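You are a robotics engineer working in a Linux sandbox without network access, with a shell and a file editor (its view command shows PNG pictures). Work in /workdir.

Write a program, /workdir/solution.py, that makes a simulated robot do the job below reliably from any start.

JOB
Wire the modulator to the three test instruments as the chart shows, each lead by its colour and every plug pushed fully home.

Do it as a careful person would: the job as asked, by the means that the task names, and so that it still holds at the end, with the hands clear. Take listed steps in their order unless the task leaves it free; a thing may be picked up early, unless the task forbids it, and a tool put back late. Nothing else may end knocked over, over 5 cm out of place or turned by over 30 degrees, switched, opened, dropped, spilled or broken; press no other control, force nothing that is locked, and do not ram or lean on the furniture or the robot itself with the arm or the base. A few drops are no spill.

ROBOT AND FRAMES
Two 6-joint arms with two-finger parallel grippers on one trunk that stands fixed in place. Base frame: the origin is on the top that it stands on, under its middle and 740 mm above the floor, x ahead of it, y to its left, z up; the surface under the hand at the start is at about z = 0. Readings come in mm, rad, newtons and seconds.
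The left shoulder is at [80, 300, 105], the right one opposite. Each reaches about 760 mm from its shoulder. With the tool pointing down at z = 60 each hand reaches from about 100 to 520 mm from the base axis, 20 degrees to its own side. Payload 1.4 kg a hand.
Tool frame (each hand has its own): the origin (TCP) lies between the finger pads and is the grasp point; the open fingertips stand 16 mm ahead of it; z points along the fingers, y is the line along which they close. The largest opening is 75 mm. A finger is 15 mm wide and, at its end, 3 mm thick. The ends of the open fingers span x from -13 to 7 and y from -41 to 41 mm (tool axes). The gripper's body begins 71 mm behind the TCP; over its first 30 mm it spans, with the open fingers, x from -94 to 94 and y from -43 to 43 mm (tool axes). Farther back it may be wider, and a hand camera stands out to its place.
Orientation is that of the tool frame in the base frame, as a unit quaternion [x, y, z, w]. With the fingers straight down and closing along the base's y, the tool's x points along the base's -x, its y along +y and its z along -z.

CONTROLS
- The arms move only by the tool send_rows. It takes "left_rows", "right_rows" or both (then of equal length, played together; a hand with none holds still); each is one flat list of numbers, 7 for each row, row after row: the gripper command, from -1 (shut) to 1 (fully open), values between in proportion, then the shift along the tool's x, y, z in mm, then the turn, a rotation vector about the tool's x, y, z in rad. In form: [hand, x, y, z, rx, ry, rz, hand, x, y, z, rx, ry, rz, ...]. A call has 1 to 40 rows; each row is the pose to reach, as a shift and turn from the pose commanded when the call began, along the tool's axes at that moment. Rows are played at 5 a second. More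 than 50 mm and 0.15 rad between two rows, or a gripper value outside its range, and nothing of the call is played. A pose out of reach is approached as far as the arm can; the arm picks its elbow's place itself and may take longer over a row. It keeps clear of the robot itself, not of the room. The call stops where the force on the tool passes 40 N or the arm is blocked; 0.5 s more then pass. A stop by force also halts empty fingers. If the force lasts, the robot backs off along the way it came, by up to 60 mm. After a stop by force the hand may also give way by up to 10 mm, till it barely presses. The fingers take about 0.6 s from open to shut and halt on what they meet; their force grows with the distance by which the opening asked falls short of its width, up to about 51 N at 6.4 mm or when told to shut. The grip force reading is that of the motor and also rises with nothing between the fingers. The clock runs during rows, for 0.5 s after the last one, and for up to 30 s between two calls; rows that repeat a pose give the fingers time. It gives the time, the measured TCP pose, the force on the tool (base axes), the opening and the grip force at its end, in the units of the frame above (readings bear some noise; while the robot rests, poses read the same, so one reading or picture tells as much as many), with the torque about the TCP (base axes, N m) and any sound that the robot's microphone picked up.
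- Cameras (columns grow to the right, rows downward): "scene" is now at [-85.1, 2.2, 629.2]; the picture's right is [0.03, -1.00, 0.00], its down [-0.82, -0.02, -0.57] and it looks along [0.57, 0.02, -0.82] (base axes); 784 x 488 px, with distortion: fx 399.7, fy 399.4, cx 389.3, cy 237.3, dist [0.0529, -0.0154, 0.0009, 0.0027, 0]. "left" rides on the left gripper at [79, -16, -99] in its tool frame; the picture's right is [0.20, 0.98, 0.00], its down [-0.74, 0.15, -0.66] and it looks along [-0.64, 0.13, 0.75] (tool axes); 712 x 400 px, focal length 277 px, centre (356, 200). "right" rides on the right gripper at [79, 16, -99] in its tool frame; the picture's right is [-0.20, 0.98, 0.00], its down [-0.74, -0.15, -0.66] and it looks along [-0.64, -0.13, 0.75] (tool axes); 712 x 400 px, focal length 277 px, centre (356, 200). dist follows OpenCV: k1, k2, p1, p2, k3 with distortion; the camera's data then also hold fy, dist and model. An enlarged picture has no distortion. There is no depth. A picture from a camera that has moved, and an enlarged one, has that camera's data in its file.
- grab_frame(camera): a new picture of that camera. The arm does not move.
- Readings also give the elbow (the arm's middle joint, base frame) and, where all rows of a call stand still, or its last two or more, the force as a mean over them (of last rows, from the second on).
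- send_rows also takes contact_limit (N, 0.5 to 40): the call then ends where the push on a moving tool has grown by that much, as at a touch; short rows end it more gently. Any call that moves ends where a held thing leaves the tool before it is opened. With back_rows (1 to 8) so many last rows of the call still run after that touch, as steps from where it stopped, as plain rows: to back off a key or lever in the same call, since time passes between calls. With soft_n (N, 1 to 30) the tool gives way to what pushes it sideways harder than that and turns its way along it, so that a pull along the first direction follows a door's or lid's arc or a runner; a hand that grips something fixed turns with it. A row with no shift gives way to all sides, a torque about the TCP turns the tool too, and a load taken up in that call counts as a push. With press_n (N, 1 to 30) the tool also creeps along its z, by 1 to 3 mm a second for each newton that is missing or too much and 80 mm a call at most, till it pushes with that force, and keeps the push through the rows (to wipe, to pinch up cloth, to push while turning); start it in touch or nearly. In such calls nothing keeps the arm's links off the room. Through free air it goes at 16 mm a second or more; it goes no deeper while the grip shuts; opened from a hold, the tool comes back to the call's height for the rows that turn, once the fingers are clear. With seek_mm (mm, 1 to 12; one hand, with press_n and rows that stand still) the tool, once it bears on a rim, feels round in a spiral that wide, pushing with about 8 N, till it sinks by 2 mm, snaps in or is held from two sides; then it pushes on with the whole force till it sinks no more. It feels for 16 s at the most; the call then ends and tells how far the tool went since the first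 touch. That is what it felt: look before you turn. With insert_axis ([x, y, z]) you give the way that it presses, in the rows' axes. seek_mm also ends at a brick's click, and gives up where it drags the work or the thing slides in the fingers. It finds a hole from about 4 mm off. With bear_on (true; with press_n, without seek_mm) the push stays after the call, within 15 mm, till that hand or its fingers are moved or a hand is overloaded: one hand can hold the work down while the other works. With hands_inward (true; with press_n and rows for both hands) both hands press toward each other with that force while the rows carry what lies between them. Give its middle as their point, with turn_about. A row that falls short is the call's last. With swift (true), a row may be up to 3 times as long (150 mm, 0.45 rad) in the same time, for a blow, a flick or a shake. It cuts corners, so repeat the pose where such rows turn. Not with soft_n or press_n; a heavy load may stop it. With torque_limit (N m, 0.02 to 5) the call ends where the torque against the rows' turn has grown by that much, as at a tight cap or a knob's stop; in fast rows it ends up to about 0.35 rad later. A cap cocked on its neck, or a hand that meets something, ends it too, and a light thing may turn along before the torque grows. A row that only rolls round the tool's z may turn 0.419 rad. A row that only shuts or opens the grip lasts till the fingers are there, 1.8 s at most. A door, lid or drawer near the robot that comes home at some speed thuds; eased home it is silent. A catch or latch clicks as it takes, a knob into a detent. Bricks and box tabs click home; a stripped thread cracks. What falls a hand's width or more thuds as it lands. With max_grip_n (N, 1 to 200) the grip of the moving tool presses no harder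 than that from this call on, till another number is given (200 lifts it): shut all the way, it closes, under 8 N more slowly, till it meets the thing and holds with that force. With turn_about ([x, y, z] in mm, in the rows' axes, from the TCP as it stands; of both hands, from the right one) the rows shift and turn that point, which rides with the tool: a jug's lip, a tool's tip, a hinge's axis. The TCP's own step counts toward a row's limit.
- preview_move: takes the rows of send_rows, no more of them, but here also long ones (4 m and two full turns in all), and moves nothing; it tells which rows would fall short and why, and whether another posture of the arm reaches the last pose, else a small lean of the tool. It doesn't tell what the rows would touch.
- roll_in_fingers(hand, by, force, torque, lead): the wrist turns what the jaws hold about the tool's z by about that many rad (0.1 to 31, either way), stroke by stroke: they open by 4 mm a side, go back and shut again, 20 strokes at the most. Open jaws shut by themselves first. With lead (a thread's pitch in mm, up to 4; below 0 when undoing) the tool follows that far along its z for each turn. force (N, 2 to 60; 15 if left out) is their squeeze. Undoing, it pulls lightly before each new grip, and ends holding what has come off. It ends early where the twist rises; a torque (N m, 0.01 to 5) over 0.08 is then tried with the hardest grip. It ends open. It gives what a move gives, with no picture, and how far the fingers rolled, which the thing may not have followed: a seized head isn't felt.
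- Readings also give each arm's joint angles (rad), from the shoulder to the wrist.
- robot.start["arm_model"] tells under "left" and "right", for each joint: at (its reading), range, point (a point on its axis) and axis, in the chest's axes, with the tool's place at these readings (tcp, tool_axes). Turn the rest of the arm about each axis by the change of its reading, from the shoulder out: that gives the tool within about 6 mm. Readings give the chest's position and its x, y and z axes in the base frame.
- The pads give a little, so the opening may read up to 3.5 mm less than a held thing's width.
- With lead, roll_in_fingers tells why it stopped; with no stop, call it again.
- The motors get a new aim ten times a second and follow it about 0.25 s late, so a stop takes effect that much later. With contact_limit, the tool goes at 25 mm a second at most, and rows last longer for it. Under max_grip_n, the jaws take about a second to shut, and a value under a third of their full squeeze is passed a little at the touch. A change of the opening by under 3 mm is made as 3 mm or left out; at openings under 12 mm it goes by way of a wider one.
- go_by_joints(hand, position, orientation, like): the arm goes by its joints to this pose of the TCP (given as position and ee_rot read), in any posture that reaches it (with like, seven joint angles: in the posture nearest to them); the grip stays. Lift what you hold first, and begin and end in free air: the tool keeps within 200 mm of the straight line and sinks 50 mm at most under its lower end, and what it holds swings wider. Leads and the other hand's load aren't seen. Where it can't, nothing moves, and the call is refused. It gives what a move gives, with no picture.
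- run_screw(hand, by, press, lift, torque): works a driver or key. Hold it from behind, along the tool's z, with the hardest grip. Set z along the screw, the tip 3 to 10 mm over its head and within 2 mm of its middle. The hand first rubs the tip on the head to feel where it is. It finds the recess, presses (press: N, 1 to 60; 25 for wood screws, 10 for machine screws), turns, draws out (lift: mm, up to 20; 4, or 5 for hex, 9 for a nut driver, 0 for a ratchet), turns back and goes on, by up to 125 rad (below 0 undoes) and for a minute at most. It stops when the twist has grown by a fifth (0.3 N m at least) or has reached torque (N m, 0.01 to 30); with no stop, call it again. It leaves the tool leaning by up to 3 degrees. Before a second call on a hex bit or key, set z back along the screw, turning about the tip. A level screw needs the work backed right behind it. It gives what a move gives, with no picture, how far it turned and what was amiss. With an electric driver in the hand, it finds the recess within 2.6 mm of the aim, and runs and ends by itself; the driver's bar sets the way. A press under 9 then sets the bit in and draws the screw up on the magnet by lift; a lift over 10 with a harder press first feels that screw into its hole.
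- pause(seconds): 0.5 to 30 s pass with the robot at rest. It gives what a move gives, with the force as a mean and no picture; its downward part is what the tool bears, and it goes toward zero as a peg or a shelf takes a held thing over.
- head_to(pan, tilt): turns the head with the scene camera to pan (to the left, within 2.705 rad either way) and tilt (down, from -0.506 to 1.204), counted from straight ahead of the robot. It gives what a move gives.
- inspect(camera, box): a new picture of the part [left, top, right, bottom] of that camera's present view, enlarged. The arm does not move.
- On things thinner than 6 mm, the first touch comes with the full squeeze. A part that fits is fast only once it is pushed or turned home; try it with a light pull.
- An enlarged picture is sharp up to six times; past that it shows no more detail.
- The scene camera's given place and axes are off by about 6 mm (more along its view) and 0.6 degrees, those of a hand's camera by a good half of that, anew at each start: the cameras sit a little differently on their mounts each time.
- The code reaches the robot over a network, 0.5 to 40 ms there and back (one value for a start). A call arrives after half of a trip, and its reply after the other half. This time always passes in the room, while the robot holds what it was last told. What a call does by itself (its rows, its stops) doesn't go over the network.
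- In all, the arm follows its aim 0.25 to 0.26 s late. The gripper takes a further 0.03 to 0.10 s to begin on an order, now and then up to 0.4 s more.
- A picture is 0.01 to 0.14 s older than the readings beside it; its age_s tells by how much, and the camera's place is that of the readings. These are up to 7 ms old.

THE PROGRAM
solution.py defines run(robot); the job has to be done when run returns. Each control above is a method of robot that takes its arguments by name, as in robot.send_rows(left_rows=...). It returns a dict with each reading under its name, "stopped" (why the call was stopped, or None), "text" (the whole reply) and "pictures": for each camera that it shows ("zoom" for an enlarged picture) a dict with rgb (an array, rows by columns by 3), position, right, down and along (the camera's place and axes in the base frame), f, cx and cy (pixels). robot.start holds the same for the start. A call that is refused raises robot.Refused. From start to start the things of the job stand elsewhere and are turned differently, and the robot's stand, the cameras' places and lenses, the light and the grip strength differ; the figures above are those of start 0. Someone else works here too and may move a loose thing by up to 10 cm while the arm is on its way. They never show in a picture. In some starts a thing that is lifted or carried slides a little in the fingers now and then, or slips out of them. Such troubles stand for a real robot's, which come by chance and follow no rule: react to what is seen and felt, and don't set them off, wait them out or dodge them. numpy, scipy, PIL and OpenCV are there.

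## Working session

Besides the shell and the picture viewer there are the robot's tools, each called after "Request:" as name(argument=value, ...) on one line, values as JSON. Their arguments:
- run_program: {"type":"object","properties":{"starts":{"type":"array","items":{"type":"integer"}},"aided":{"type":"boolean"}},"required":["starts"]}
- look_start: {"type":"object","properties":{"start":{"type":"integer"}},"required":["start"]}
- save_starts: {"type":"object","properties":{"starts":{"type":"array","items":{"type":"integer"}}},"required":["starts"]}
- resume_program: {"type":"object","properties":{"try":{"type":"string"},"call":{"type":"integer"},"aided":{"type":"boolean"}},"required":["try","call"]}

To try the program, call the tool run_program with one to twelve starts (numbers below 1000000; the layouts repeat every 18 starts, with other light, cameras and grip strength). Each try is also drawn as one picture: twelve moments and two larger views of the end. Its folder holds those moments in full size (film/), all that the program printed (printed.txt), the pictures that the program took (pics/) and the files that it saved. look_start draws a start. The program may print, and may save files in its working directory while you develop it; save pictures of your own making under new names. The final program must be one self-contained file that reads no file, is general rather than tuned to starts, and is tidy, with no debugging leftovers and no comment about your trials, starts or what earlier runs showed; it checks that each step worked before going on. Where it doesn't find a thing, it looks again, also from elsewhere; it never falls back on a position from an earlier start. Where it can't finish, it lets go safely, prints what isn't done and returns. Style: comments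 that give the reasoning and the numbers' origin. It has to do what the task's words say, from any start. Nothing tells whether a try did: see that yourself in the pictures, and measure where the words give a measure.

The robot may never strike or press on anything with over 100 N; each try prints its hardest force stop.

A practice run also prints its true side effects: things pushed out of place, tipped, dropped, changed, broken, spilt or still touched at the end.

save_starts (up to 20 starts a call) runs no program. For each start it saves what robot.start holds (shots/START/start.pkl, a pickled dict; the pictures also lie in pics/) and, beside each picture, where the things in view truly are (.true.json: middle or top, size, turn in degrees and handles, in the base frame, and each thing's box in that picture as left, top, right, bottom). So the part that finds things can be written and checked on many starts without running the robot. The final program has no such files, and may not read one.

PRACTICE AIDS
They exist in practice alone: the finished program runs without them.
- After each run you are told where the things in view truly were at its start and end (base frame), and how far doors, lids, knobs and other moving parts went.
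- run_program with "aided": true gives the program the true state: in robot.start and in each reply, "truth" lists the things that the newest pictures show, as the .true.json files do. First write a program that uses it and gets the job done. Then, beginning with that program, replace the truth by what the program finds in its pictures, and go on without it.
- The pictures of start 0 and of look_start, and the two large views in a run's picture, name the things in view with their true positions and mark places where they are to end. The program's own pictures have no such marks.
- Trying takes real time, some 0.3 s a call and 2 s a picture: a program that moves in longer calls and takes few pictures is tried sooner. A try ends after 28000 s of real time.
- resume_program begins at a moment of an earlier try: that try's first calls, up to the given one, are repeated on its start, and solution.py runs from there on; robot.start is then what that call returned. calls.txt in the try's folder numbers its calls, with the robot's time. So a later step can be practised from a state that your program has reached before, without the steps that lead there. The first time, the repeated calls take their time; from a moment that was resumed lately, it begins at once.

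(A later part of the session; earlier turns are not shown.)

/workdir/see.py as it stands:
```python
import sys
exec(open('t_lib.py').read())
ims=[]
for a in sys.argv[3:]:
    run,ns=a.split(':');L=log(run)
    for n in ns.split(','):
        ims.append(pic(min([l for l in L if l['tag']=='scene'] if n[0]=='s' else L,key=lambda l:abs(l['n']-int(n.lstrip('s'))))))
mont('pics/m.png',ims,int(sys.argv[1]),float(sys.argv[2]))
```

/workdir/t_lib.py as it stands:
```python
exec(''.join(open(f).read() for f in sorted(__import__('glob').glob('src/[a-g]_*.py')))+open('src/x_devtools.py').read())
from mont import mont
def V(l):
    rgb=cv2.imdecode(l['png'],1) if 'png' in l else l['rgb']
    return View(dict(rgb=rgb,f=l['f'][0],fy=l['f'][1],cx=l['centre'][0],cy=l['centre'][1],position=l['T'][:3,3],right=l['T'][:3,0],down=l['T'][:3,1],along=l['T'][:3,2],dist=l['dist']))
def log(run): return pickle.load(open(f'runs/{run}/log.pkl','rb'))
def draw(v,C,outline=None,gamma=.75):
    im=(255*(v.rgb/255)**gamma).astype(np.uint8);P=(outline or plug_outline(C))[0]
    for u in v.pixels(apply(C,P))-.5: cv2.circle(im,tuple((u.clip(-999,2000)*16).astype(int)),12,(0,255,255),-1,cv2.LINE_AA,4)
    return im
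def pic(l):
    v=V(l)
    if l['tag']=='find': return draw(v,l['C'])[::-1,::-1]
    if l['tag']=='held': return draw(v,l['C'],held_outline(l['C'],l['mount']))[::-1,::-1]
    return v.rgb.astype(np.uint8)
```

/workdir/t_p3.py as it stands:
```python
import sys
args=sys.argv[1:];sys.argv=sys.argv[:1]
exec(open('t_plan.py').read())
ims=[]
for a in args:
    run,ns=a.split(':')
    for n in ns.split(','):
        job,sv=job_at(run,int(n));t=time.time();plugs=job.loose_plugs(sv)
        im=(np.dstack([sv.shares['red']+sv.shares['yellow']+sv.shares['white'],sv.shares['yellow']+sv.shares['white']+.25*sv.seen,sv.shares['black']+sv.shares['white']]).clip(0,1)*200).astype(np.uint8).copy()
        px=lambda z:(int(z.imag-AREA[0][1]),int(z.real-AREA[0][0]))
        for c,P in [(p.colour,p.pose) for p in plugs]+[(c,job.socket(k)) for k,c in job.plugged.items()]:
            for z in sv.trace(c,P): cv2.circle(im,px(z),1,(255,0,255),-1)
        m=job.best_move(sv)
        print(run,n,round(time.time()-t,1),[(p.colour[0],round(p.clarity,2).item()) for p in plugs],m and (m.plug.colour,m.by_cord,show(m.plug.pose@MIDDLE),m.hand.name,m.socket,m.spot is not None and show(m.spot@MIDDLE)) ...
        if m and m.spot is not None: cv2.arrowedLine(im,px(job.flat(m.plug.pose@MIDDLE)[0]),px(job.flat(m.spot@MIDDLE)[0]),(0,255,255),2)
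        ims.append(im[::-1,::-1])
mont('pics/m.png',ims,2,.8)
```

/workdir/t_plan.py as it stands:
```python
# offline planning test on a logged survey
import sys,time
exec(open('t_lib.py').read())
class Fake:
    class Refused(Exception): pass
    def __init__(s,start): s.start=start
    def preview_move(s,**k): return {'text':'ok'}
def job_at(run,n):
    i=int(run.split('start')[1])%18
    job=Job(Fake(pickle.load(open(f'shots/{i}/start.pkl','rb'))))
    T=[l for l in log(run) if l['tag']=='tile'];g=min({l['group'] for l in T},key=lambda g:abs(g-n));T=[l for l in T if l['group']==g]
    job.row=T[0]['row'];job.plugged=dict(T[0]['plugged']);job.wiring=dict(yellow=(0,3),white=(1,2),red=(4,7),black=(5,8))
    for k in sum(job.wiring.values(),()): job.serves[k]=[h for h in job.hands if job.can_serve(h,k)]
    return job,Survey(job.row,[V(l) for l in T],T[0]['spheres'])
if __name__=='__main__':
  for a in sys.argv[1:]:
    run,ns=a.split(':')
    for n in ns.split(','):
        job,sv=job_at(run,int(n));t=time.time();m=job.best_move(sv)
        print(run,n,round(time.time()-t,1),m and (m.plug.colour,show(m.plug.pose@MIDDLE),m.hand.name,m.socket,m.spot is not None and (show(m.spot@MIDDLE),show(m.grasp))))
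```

Request:
run_program(starts=[9,4,12,1])

```text
start 9: the program ran to its end; ended at 621 s after 812 calls; force stops 0; side effects: none; picture: runs/022_start9/film.png
truly, at the start (base frame, mm): yellow lead middle [261.0, -61.0, 3.0]; yellow plug middle [304.0, 167.0, 7.0], turned -32.0 degrees; yellow plug middle [281.0, -295.0, 7.0], turned -160.0 degrees; white lead middle [99.0, 85.0, 4.0]; white plug middle [154.0, 313.0, 7.0], turned -26.0 degrees; white plug middle [95.0, -146.0, 7.0], turned -158.0 degrees; red lead middle [254.0, 65.0, 4.0]; red plug middle [294.0, 293.0, 7.0], turned -22.0 degrees; red plug middle [242.0, -162.0, 7.0], turned -159.0 degrees; black lead middle [117.0, -3.0, 3.0]; black plug middle [-19.0, 138.0, 10.0], turned -77.0 degrees; black plug middle [174.0, -225.0, 8.0], turned -72.0 degrees; reject tray middle [295.0, 465.0, 14.0], turned -90.0 degrees; wiring chart middle [550.0, -52.0, 133.0], turned -89.0 degrees; new capacitor middle [180.0, 500.0, 29.0], turned -90.0 degrees; capacitor holder middle [180.0, 500.0, 6.0], turned -90.0 degrees
truly, at the end (base frame, mm): yellow lead middle [248.0, 137.0, 22.0]; yellow plug middle [338.0, 282.0, 40.0], turned 92.0 degrees; yellow plug middle [338.0, 103.0, 40.0], turned -90.0 degrees; white lead middle [237.0, 143.0, 17.0]; white plug middle [338.0, 226.0, 40.0], turned 162.0 degrees; white plug middle [338.0, 145.0, 40.0], turned -90.0 degrees; red lead middle [218.0, -19.0, 16.0]; red plug middle [336.0, 61.0, 39.0], turned -90.0 degrees; red plug middle [336.0, -103.0, 40.0], turned -90.0 degrees; black lead middle [147.0, 129.0, 13.0]; black plug middle [-22.0, 138.0, 8.0], turned -21.0 degrees; black plug middle [336.0, 19.0, 40.0], turned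 -150.0 degrees; new capacitor middle [180.0, 500.0, 29.0], turned -90.0 degrees; reject tray middle [295.0, 465.0, 14.0], turned -90.0 degrees; red thumb nut middle [228.0, 592.0, 110.0], turned -90.0 degrees; spacer sleeve middle [228.0, 592.0, 85.0], turned -90.0 degrees
7 2

start 4: the program ran to its end; ended at 660 s after 700 calls; force stops 2, the hardest at 41 N; side effects: none; picture: runs/022_start4/film.png
truly, at the start (base frame, mm): yellow lead middle [341.0, 17.0, 3.0]; yellow plug middle [362.0, 251.0, 7.0], turned -21.0 degrees; yellow plug middle [355.0, -217.0, 7.0], turned -161.0 degrees; white lead middle [131.0, 73.0, 3.0]; white plug middle [182.0, 303.0, 7.0], turned -28.0 degrees; white plug middle [118.0, -161.0, 7.0], turned -168.0 degrees; red lead middle [336.0, -119.0, 5.0]; red plug middle [383.0, 109.0, 8.0], turned -107.0 degrees; red plug middle [346.0, -351.0, 7.0], turned -127.0 degrees; black lead middle [238.0, 11.0, 3.0]; black plug middle [286.0, 238.0, 7.0], turned -27.0 degrees; black plug middle [225.0, -222.0, 7.0], turned -168.0 degrees; reject tray middle [345.0, 415.0, 14.0], turned -90.0 degrees; red thumb nut middle [278.0, 542.0, 110.0], turned -90.0 degrees; spacer sleeve middle [278.0, 542.0, 85.0], turned -90.0 degrees; slotted guard middle [278.0, 600.0, 95.0], turned -90.0 degrees
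truly, at the end (base frame, mm): yellow lead middle [275.0, 121.0, 16.0]; yellow plug middle [388.0, 232.0, 40.0], turned -90.0 degrees; yellow plug middle [388.0, 53.0, 40.0], turned -90.0 degrees; white lead middle [265.0, 121.0, 19.0]; white plug middle [388.0, 176.0, 40.0], turned -90.0 degrees; white plug middle [388.0, 95.0, 40.0], turned -90.0 degrees; red lead middle [269.0, -63.0, 23.0]; red plug middle [386.0, 11.0, 40.0], turned 90.0 degrees; red plug middle [385.0, -153.0, 40.0], turned 89.0 degrees; black lead middle [305.0, -82.0, 22.0]; black plug middle [386.0, -31.0, 40.0], turned -90.0 degrees; black plug middle [385.0, -234.0, 40.0], turned -90.0 degrees; red thumb nut middle [278.0, 542.0, 110.0], turned -90.0 degrees; new capacitor middle [230.0, 450.0, 29.0], turned -90.0 degrees; spacer sleeve middle [278.0, 542.0, 85.0], turned -90.0 degrees; capacitor holder middle [230.0, 450.0, 6.0], turned -90.0 degrees
8 2

start 12: the program ran to its end; ended at 407 s after 452 calls; force stops 0; side effects: none; picture: runs/022_start12/film.png
truly, at the start (base frame, mm): yellow lead middle [263.0, -165.0, 3.0]; yellow plug middle [301.0, 67.0, 7.0], turned -25.0 degrees; yellow plug middle [262.0, -400.0, 7.0], turned -165.0 degrees; white lead middle [142.0, -189.0, 3.0]; white plug middle [112.0, 44.0, 7.0], turned -8.0 degrees; red lead middle [208.0, -2.0, 3.0]; red plug middle [178.0, 229.0, 7.0], turned -7.0 degrees; red plug middle [285.0, -221.0, 7.0], turned -142.0 degrees; black lead middle [133.0, -36.0, 3.0]; black plug middle [126.0, 196.0, 7.0], turned -14.0 degrees; black plug middle [177.0, -264.0, 7.0], turned -154.0 degrees; reject tray middle [295.0, 365.0, 14.0], turned -90.0 degrees; wiring chart middle [545.0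, -94.0, 133.0], turned -90.0 degrees; red thumb nut middle [228.0, 492.0, 110.0], turned -90.0 degrees; spacer sleeve middle [228.0, 492.0, 85.0], turned -90.0 degrees; charger leaflet middle [534.0, 550.0, 133.0], turned -90.0 degrees
truly, at the end (base frame, mm): yellow lead middle [218.0, 93.0, 20.0]; yellow plug middle [338.0, 3.0, 40.0], turned -90.0 degrees; yellow plug middle [338.0, 182.0, 40.0], turned -90.0 degrees; white lead middle [216.0, 69.0, 19.0]; white plug middle [338.0, 126.0, 40.0], turned -90.0 degrees; white plug middle [338.0, 45.0, 40.0], turned -90.0 degrees; red lead middle [218.0, -130.0, 18.0]; red plug middle [336.0, -39.0, 40.0], turned -90.0 degrees; red plug middle [336.0, -203.0, 40.0], turned -90.0 degrees; black lead middle [157.0, -167.0, 11.0]; black plug middle [336.0, -81.0, 40.0], turned -90.0 degrees; black plug middle [182.0, -294.0, 7.0], turned -94.0 degrees; red thumb nut middle [228.0, 492.0, 110.0], turned -90.0 degrees; spacer sleeve middle [228.0, 492.0, 85.0], turned -90.0 degrees; new capacitor middle [180.0, 400.0, 29.0], turned -90.0 degrees; reject tray middle [295.0, 365.0, 14.0], turned -90.0 degrees
7 0

start 1: the program ran to its end; ended at 484 s after 482 calls; force stops 0; side effects: none; picture: runs/022_start1/film.png
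truly, at the start (base frame, mm): yellow lead middle [305.0, 103.0, 3.0]; yellow plug middle [332.0, 337.0, 7.0], turned -22.0 degrees; yellow plug middle [317.0, -131.0, 7.0], turned -162.0 degrees; white lead middle [175.0, 120.0, 3.0]; white plug middle [197.0, 354.0, 7.0], turned -21.0 degrees; white plug middle [191.0, -114.0, 7.0], turned -161.0 degrees; red lead middle [345.0, 10.0, 3.0]; red plug middle [361.0, 243.0, 7.0], turned -19.0 degrees; red plug middle [366.0, -221.0, 7.0], turned -159.0 degrees; black lead middle [230.0, 41.0, 3.0]; black plug middle [232.0, 273.0, 7.0], turned -16.0 degrees; black plug middle [265.0, -189.0, 7.0], turned -156.0 degrees; reject tray middle [395.0, 465.0, 14.0], turned -90.0 degrees; capacitor holder middle [280.0, 500.0, 6.0], turned -90.0 degrees; red thumb nut middle [328.0, 592.0, 110.0], turned -90.0 degrees; spacer sleeve middle [328.0, 592.0, 85.0], turned -90.0 degrees
truly, at the end (base frame, mm): yellow lead middle [321.0, 178.0, 17.0]; yellow plug middle [438.0, 282.0, 40.0], turned -90.0 degrees; yellow plug middle [438.0, 103.0, 40.0], turned -90.0 degrees; white lead middle [313.0, 180.0, 19.0]; white plug middle [437.0, 226.0, 40.0], turned -90.0 degrees; white plug middle [438.0, 145.0, 40.0], turned -90.0 degrees; red lead middle [317.0, -8.0, 17.0]; red plug middle [436.0, 61.0, 40.0], turned -90.0 degrees; red plug middle [435.0, -102.0, 40.0], turned -93.0 degrees; black lead middle [364.0, -25.0, 33.0]; black plug middle [436.0, 19.0, 40.0], turned -91.0 degrees; black plug middle [436.0, -184.0, 40.0], turned -90.0 degrees; new capacitor middle [280.0, 500.0, 29.0], turned -90.0 degrees; capacitor holder middle [280.0, 500.0, 6.0], turned -90.0 degrees; red thumb nut middle [328.0, 592.0,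 110.0], turned -90.0 degrees; spacer sleeve middle [328.0, 592.0, 85.0], turned -90.0 degrees
8 1
```

```bash
cd /workdir; sed -i 's/\\|^mount/\\|^mount\\|^chart\\|^serves\\|lead is in\\|^END/' brief.sh; ./brief.sh 022_start9 022_start4 022_start12 022_start1 | cut -c1-140
```

```text
##### 022_start9
loose(8) y[316 163]/57/0.96 y[290 -296]/-73/0.95 w[105 -145]/-68/0.77 w[165 304]/60/0.63 r[306 289]/67/0.91 r[251 -163]/-68/0.90 b[183 -228]
cpu 3.1 # 92
==CORD white 1.0 right [127.6 155.3] 81.8° -> [249.2 -51.8] 106.3° grasp [-21.7 0 10.3] [180 28.6 180] # 92 t 36.9
touched [127.3 148 16.8] [-179.9 28.8 -98.1] F [-1.7 -2.1 13.9] # 98
The white cord: the fingers did not close on it alone
==CORD white 1.0 right [132.1 184.4] 88.8° -> [249.4 -16.8] 108.2° grasp [-21.7 0 10.3] [180 28.6 180] # 145 t 61.8
touched [132 175.9 16.8] [180 28.6 -91.4] F [-1.9 -8.9 15.4] # 152
The white cord: the fingers did not close on it alone
== yellow 0.97 right [315.5 162.8] 57.6° -> [230.1 168.3] 71.8° grasp [-23 0 13.1] [180 34.4 180] # 176 t 87.9
loose(8) y[289 -290]/-75/0.95 y[230 158]/67/0.36 # 195
== red 0.89 left [306.3 289.2] 66.6° -> 4 # 197 t 113.3
loose(7) r[254 -197]/-23/0.96 # 237
== red 0.96 right [254.2 -196.8] -22.7° -> 7 # 238 t 154.6
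== yellow 0.96 right [288.3 -289.4] -75.2° -> 3 # 283 t 195.6
loose(5) y[216 134]/126/0.22 # 330
== yellow 0.22 left [215.6 133.9] 125.9° -> [290.4 268.1] 53.8° grasp [-14 0 12] [180 0 -0] # 346 t 243.3
loose(5) y[292 263]/82/0.91 # 365
== yellow 0.91 left [292.1 262.9] 82.3° -> [250.5 293.2] 53.8° grasp [-18 0 13.2] [180 14.3 180] # 384 t 272.7
loose(5) y[255 288]/90/0.88 # 403
== yellow 0.88 left [254.6 288.2] 90.5° -> [290.4 268.1] 53.8° grasp [-18 0 13.2] [180 14.3 180] # 418 t 297.4
loose(5) y[294 263]/69/0.88 # 437
== yellow 0.88 left [294.3 263.3] 69.1° -> 0 # 438 t 322.9
picked [0.4 6.7 -0] 0.9° 14.4 [1 -1.3 0.1]
measured [-5.3 -0.4 1.6] [0 -4.7 0] True
pushed False [3.8 -0.2 -0.7] [-0.4 1.3 -0.1] F [-1.6 -0.1 3.1] # 480
comes away True [-2.5 -0.9 -0.6] [-0.2 0.3 -0.2] F [0.5 -0.2 0.4] # 482
INSERTED False [-11.2 0.2 3.9] [-0.2 -1.6 -0.1] F [1.9 0 1.5] # 483
measured [-4.7 -0.4 2.1] [0 -5.1 0] True
== white 0.83 left [105.9 -145.4] -73.9° -> [208.9 -156.6] -54.2° grasp [-18 0 13.2] [180 14.3 180] # 536 t 392.5
loose(4) w[163 297]/67/0.78 w[218 -155]/-53/0.77 # 555
==CORD white 1.0 left [149 116.2] 93.3° -> [289.4 -16.9] 115.2° grasp [-11.6 -0 9.8] [180 8.6 -0] # 587 t 418.7
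touched [148.8 118.4 18.9] [179.8 8.4 93.2] F [0.4 2.6 14] # 592
picked 0° 0° 3.0 [5.1 0.6 10.8]
loose(4) w[214 -303]/-91/0.78 w[219 123]/100/0.50 # 607
== white 0.78 left [214.3 -303.4] -90.8° -> 2 # 610 t 457.1
== white 0.58 right [215 127.9] 104.8° -> [250.3 243.2] 35.8° grasp [-23 0 13.1] [180 34.4 180] # 676 t 508.0
loose(3) w[258 242]/37/0.86 # 695
== white 0.86 left [257.9 241.7] 37.3° -> 1 # 696 t 536.4
== black 0.88 left [183.2 -227.6] -71.6° -> 5 # 751 t 575.6
loose(1) b[-11 136]/-113/0.86 # 791
Not done: no black plug in socket [9], counted from the left.
##### 022_start4
loose(8) y[363 259]/72/0.97 y[353 -212]/-73/0.93 w[116 -156]/-83/0.90 w[182 312]/61/0.82 r[345 -348]/-79/0.84 r[386 116]/75/0.67 b[285 244]/
== red 0.84 right [344.7 -348.3] -79.4° -> [249.4 -273.6] -90.2° grasp [-18 0 13.2] [180 14.3 180] # 61 t 32.8
loose(8) r[250 -274]/-80/0.90 r[388 130]/90/0.45 # 80
== yellow 0.96 left [363.3 259.1] 71.7° -> 0 # 82 t 61.0
loose(7) y[349 -166]/-65/0.94 r[386 142]/50/0.47 # 135
== black 0.92 left [285.1 245.3] 61.2° -> 5 # 137 t 110.7
loose(6) b[218 -246]/-30/0.87 # 186
== black 0.87 right [217.8 -246.3] -29.5° -> 8 # 187 t 158.4
measured [11.8 0.1 1.8] [0 17.2 0] True
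pushed False [14.6 0.5 -1.4] [-0 -0.1 -0.3] F [-31.8 0.9 1.8] # 223
comes away True [3.8 1.9 -7.2] [-0.9 1.4 0.5] F [-1.9 -2.6 -0.9] # 225
INSERTED False [-14.7 2.4 2.2] [-0.3 -0.8 0.6] F [4.1 0.2 0.2] # 226
measured [11.8 0.1 1.5] [0 19.3 0] True
The black plug: the plug sits badly in the fingers
== black 0.85 right [220 -247.9] -27.1° -> 8 # 235 t 215.1
measured [11 0 1.7] [0 18.1 0] True
pushed False [10.5 1.2 -8.6] [0.2 1.1 0.3] F [-0.6 0.3 1.3] # 275
comes away True [3.1 -0.9 -4.7] [-0.5 1.1 0] F [-0.5 -0.5 -1.4] # 277
INSERTED False [-11.6 2.4] [0.4 -1.5 -0.3] F [3.4 0.3 -0.7] # 278
measured [12.2 0 2.2] [0 13.8 0] True
pushed False [12.7 0.4 -8.7] [-0.1 1.1 0.4] F [-2.9 0.1 -0.6] # 328
comes away True [-2 -2 -8.8] [-0.6 2.1 0.3] F [0.5 -0.2 -0.2] # 330
INSERTED False [-18 2.8 1.6] [-0.1 -0.2 0.6] F [3 -1 -0.9] # 331
measured [12.9 0 4.1] [0 10.4 0] True
pushed False [17.5 0.2 -2.2] [-0.2 0 -0.2] F [-32.4 -1 2.8] # 371
comes away True [-2.6 -0.4 -8.8] [-0.7 2.4 0.7] F [1.6 -0.5 -1.6] # 373
INSERTED False [-18.1 2.4 0.5] [-0.1 -0 0.7] F [2.4 -0.2 0.3] # 374
The black plug: the plug does not go in
== yellow 0.95 left [348.4 -166.4] -66° -> [289.8 -148.7] -72.2° grasp [-23 0 13.1] [180 34.4 180] # 389 t 340.8
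loose(6) y[291 -147]/-74/0.96 # 402
== black 0.85 right [219.8 -248.3] -25.6° -> [309.3 -298.8] -0.2° grasp [-18 0 13.2] [180 14.3 180] # 414 t 363.1
loose(6) b[309 -302]/3/0.88 # 427
== black 0.88 right [309.5 -301.8] 3.3° -> 8 # 428 t 382.8
measured [-1.1 -0 -1.3] [0 6.7 0] True
==CORD red 1.0 left [359.7 119.5] 40.1° -> [270.4 46.3] 39.3° grasp [-21.7 0 10.3] [180 28.6 180] # 467 t 418.5
touched [354.2 115.5 15.3] [180 29.3 -140.1] F [-2.2 0.2 11] # 474
picked 0° 0° 2.2 [-2.4 0.2 11.1]
loose(5) y[292 -154]/-75/1.00 r[267 -294]/-88/0.89 r[299 68]/26/0.87 # 481
== yellow 1.0 left [292.4 -154.2] -75.2° -> 3 # 482 t 443.7
== red 0.91 left [300.4 70] 26° -> 4 # 519 t 483.4
loose(3) r[261 -297]/-75/0.88 # 554
== red 0.88 right [261 -296.5] -74.9° -> 7 # 555 t 521.4
picked [-0.3 1.6 1.9] 1.8° 14.3 [2 2.1 0.7]
== white 0.9 left [115.7 -156.5] -82.7° -> 2 # 603 t 564.5
loose(1) w[178 312]/37/0.94 # 639
== white 0.94 left [177.8 312.3] 37.3° -> [231 251.5] 35.8° grasp [-14 0 12] [180 0 180] # 651 t 605.2
loose(1) w[231 253]/25/0.86 # 664
== white 0.86 left [231.2 253.1] 24.9° -> 1 # 665 t 623.9
##### 022_start12
loose(8) y[310 66]/66/0.93 y[263 -392]/-76/0.88 w[122 45]/81/0.89 w[211 -404]/-58/0.84 r[290 -218]/-53/0.91 r[191 232]/81/0.89 b[138 199]/74
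== red 0.91 right [290.5 -217.8] -52.9° -> 7 # 49 t 31.7
loose(7) r[192 193]/81/0.95 # 81
== yellow 0.93 right [310 66.2] 66.1° -> 3 # 86 t 66.6
loose(6) y[263 -390]/-82/0.87 # 120
== red 0.96 right [191.9 190.4] 81.4° -> 4 # 121 t 105.5
== yellow 0.86 right [263.2 -389.9] -81.2° -> [222.9 -275.2] -91.1° grasp [-18 0 13.2] [180 14.3 180] # 169 t 144.4
loose(5) y[231 -280]/-61/0.94 # 182
== yellow 0.94 left [231 -279.6] -61° -> 0 # 183 t 168.1
== white 0.86 right [211.4 -404.7] -58.3° -> 2 # 231 t 216.9
loose(3) w[112 36]/51/0.82 # 264
== white 0.82 right [112.4 36] 51.4° -> [210.3 100.1] 16.9° grasp [-14 0 12] [180 0 180] # 285 t 257.1
loose(3) w[217 98]/17/0.88 # 298
== white 0.88 right [217 97.9] 17.2° -> 1 # 300 t 279.6
==CORD black 1.0 right [128.2 164.6] 75.9° -> [228.2 -5.3] 118.4° grasp [-21.7 0 10.3] [180 28.6 180] # 359 t 318.5
touched [126 157.2 21.2] [180 28.8 -104.1] F [-0.1 -6.5 8.9] # 364
picked 0° 0° 2.1 [0 -0.8 11.5]
loose(2) b[185 -283]/-28/0.88 b[219 44]/109/0.88 # 371
== black 0.88 right [218.9 43.6] 109° -> 5 # 374 t 350.0
measured [-0.7 -0.1 -1.6] [0 6.3 0] True
loose(1) b[186 -288]/-6/0.94 # 411
loose(1) b[-33 80]/-8/0.33 # 431
Not done: no black plug in socket [9], counted from the left.
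##### 022_start1
loose(8) y[325 -136]/-75/0.98 y[344 333]/69/0.91 w[207 351]/68/0.85 w[199 -116]/-71/0.81 r[373 240]/71/0.94 r[376 -229]/-68/0.91 b[242 269]/
== red 0.91 right [375.7 -229.2] -68.3° -> 7 # 43 t 32.5
== red 0.92 left [373.4 238.8] 65.9° -> 4 # 79 t 72.9
== white 0.85 left [207.5 351.4] 68.5° -> 1 # 118 t 113.6
== white 0.83 left [198.6 -115.9] -75.6° -> 2 # 163 t 157.8
== black 0.95 right [241.1 268.4] 71.5° -> 5 # 205 t 203.8
loose(3) b[279 -220]/-27/0.89 # 238
== black 0.89 right [278.7 -219.6] -27° -> 8 # 239 t 245.8
measured [12 0 5.7] [0 6.1 0] True
pushed False [17.2 -0.5 -1] [-0.3 -0.2 -0] F [-31.8 -1 0.8] # 277
comes away True [1 -1.7 -7.5] [-1 1.8 0.4] F [1.7 0.6 -0.2] # 279
INSERTED False [-16.8 -0.7 0.5] [-0.1 -0.2 0.1] F [2.6 0 0.9] # 280
measured [12.2 0.1 6.8] [0 6.9 0] True
pushed False [12.6 0.5 -5.9] [-0.5 1.3 0.8] F [-1.7 -0.7 -0.7] # 321
comes away True [3.8 -0.9 -4.1] [-0.3 1 0.1] F [2.8 0.4 -0.9] # 323
INSERTED False [-14.2 0.9 2.8] [0 -0.9 -0.1] F [2.3 0.8 0.4] # 324
measured [12.8 0 10] [0 11.7 0] False
measured [11.4 0.1 3.9] [0 17.7 0] True
pushed False [14.6 0.3 -2] [-0.3 -0 0] F [-36.2 -3.1 1.3] # 358
comes away True [1.1 -0.2 -7.4] [-1 1.6 0.5] F [0.3 -0.1 -2] # 360
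INSERTED False [-18.9 2.6 -1] [-0.6 0.1 0.4] F [2.9 0.5 -1.1] # 361
The black plug: the plug does not go in
== black 0.87 right [278.9 -221.6] -28° -> 8 # 369 t 365.5
== yellow 0.91 left [343.9 333.4] 69.2° -> 0 # 405 t 402.6
loose(1) y[324 -128]/-83/0.91 # 440
== yellow 0.91 left [324.3 -127.9] -82.9° -> 3 # 441 t 441.4
```

```bash
cd /workdir; grep -E "^#(99|153) " runs/022_start9/replies.txt | grep -o "grip_width: [0-9.]*"; awk -F' ' '{n=substr($1,2)+0} n>=412 && n<=452' runs/022_start12/replies.txt | sed 's/{.*} :://' | cut -c1-130 | head -22;  awk -F' ' '{n=substr($1,2)+0} n>=788' runs/022_start9/replies.txt | sed 's/{.*} :://' | cut -c1-130 | head -12; python t_p3.py 022_start12:411 022_start9:791,92,195; cp pics/m.png pics/m1.png; grep -h "   held" runs/022_start4/out.txt | head -12;  python see.py 3 0.6 022_start4:196,228,245,333,437 022_start1:248,326,378 022_start9:447
```

```text
grip_width: 1.5
grip_width: 1.5
#412 preview_move  right hand would fall short: row 14, 15, 16, 17, 18, 19 (row 14: the arm would meet the robot's body; short by 
#413 preview_move  right hand would fall short: row 14, 15, 16, 17, 18, 19 (row 14: the arm would meet the robot's body; short by 
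#414 preview_move  right hand would fall short: row 15, 16, 17, 18, 19 (row 15: the arm would meet the robot's body; short by 44.0
#415 preview_move  right hand would fall short: row 14, 15, 16, 17, 18, 19 (row 14: the arm would meet the robot's body; short by 
#416 preview_move  right hand would fall short: row 15, 16, 17, 18, 19 (row 15: the arm would meet the robot's body; short by 38.0
#417 preview_move  right hand would fall short: row 14, 15, 16, 17, 18, 19 (row 14: the arm would meet the robot's body; short by 
#418 preview_move  right hand would fall short: row 15, 16, 17, 18, 19 (row 15: the arm would meet the robot's body; short by 48.0
#419 preview_move  right hand would fall short: row 14, 15, 16, 17, 18, 19 (row 14: the arm would meet the robot's body; short by 
#420 preview_move  right hand would fall short: row 14, 15, 16, 17, 18, 19 (row 14: the arm would meet the robot's body; short by 
#421 preview_move  right hand would fall short: row 14, 15, 16, 17, 18, 19 (row 14: the arm would meet the robot's body; short by 
#422 preview_move  right hand would fall short: row 15, 16, 17, 18, 19 (row 15: the arm would meet the robot's body; short by 51.0
#423 preview_move  right hand would fall short: row 14, 15, 16, 17, 18, 19 (row 14: the arm would meet the robot's body; short by 
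#424 preview_move  right hand would fall short: row 13, 14, 15, 16, 17, 18, 19 (row 13: the arm would meet the robot's body; short
#425 preview_move  right hand would fall short: row 11, 12, 13, 14, 15, 16, 17, 18, 19 (row 11: the arm would meet the robot's bod
#426 preview_move  right hand would fall short: row 12, 13, 14, 15, 16, 17, 18, 19 (row 12: the arm would meet the robot's body; s
#427 preview_move  left hand would fall short: row 14 (row 14: joint 4 at its end (1 is at the shoulder); short by 14.0 mm and 0.1
#428 preview_move  every row is in reach
#429 send_rows  t: 400.6 | right_position: [243.9, -31.4, 172.7] | right_ee_rot: [0.816, -0.577, -0.01, -0.014] | right_contact_fo
#430 grab_frame  taken
#431 send_rows  t: 405.6 | right_position: [250.0, -357.5, 253.9] | right_ee_rot: [0.118, 0.951, -0.045, 0.281] | right_contact_fo
#432 preview_move  right hand would fall short: row 13, 14, 15, 16, 17, 18, 19 (row 13: the arm would meet the robot's body; short
#433 preview_move  left hand would fall short: row 14, 15, 16, 17, 18, 19 (row 14: the arm would meet the robot's body; short by 3
#788 inspect  2.65 times; it has an f, cx and cy of its own
#789 inspect  2.70 times; it has an f, cx and cy of its own
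#790 head_to  t: 618.6 | left_position: [242.8, 357.8, 251.6] | left_ee_rot: [-0.128, 0.95, 0.026, 0.283] | left_contact_force: [0
#791 grab_frame  taken
#792 preview_move  left hand would fall short: row 15, 17, 18, 19 (row 15: the arm would meet the robot's body; short by 22.0 mm a
#793 preview_move  right hand would fall short: row 13, 14, 15, 16, 17, 18, 19 (row 13: the arm would meet the other arm; short by
#794 preview_move  left hand would fall short: row 13, 14, 15, 16, 17, 18, 19 (row 13: the arm would meet the robot's body; short 
#795 preview_move  right hand would fall short: row 12, 13, 14, 15, 16, 17, 18, 19 (row 12: the arm would meet the robot's body; s
#796 preview_move  left hand would fall short: row 18, 19 (row 18: the arm would meet the robot's body; short by 15.0 mm and 0.0 r
#797 preview_move  right hand would fall short: row 13, 14, 15, 16, 17, 18, 19 (row 13: the arm would meet the robot's body; short
#798 preview_move  left hand would fall short: row 13, 14, 15, 16, 17, 18, 19 (row 13: the arm would meet the robot's body; short 
#799 preview_move  left hand would fall short: row 14, 15, 16, 17, 18, 19 (row 14: the arm would meet the robot's body; short by 3
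022_start12 411 0.9 [('b', 0.94)] ('black', False, '[ 185.6 -288.5    7. ] [ 0.   0.  -6.3]', 'right', 8, False)
022_start9 791 2.0 [('b', 0.86)] ('black', False, '[-11.1 136.4   7. ] [   0.     0.  -112.7]', 'left', None, '[ 208.6 -231.6    7. ] [  0.    0.  -18.2]')
022_start9 92 1.2 [('y', 0.94), ('y', 0.94), ('w', 0.77), ('w', 0.74), ('r', 0.96), ('r', 0.91), ('b', 0.88)] ('black', True, '[ 80.5 127.2   7. ] [  0.    0.  142.4]', 'left', None, '[269.4 -16.9   7. ] [  0.    0.  142.7]')
022_start9 195 1.3 [('y', 0.95), ('y', 0.36), ('w', 0.81), ('w', 0.53), ('r', 0.9), ('r', 0.89), ('b', 0.89), ('b', 0.8)] ('red', False, '[306.3 289.2   7. ] [ 0.   0.  66.6]', 'left', 4, False)
   held [-3.   0.1 -0.3] [-0.9 -0.6  0.2] 0.59 # 91
   held [-2.2  0.1 -0.2] [ 0.2 -0.4  0.1] 0.61 # 146
   held [11.8  0.1  1.8] [ 0.5 17.2 -0.1] 0.6 # 196
   held [ 0.1  0.  -0.2] [ 1.4  2.1 -0. ] 0.61 # 228
   held [11.   0.   1.7] [-0.4 18.1 -0.2] 0.57 # 244
   held [1.  0.  0.9] [ 1.3 -4.3 -0.1] 0.55 # 280
   held [ 0.2 -0.   2. ] [ 1.  -3.4 -0. ] 0.61 # 333
   held [-1.1 -0.  -1.3] [-0.2  6.7 -0.2] 0.69 # 437
   held [-2.5  0.  -0.5] [ 0.1 -0.7  0. ] 0.62 # 491
   held [-2.7  0.1 -0.7] [-0.3 -0.5  0.2] 0.58 # 528
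   held [ 4.   0.9 -6.1] [47.   8.9  3.8] 0.55 # 564
   held [ 0.7 -0.1 -0.3] [ 0.1 -1.1 -0.1] 0.7 # 612
```

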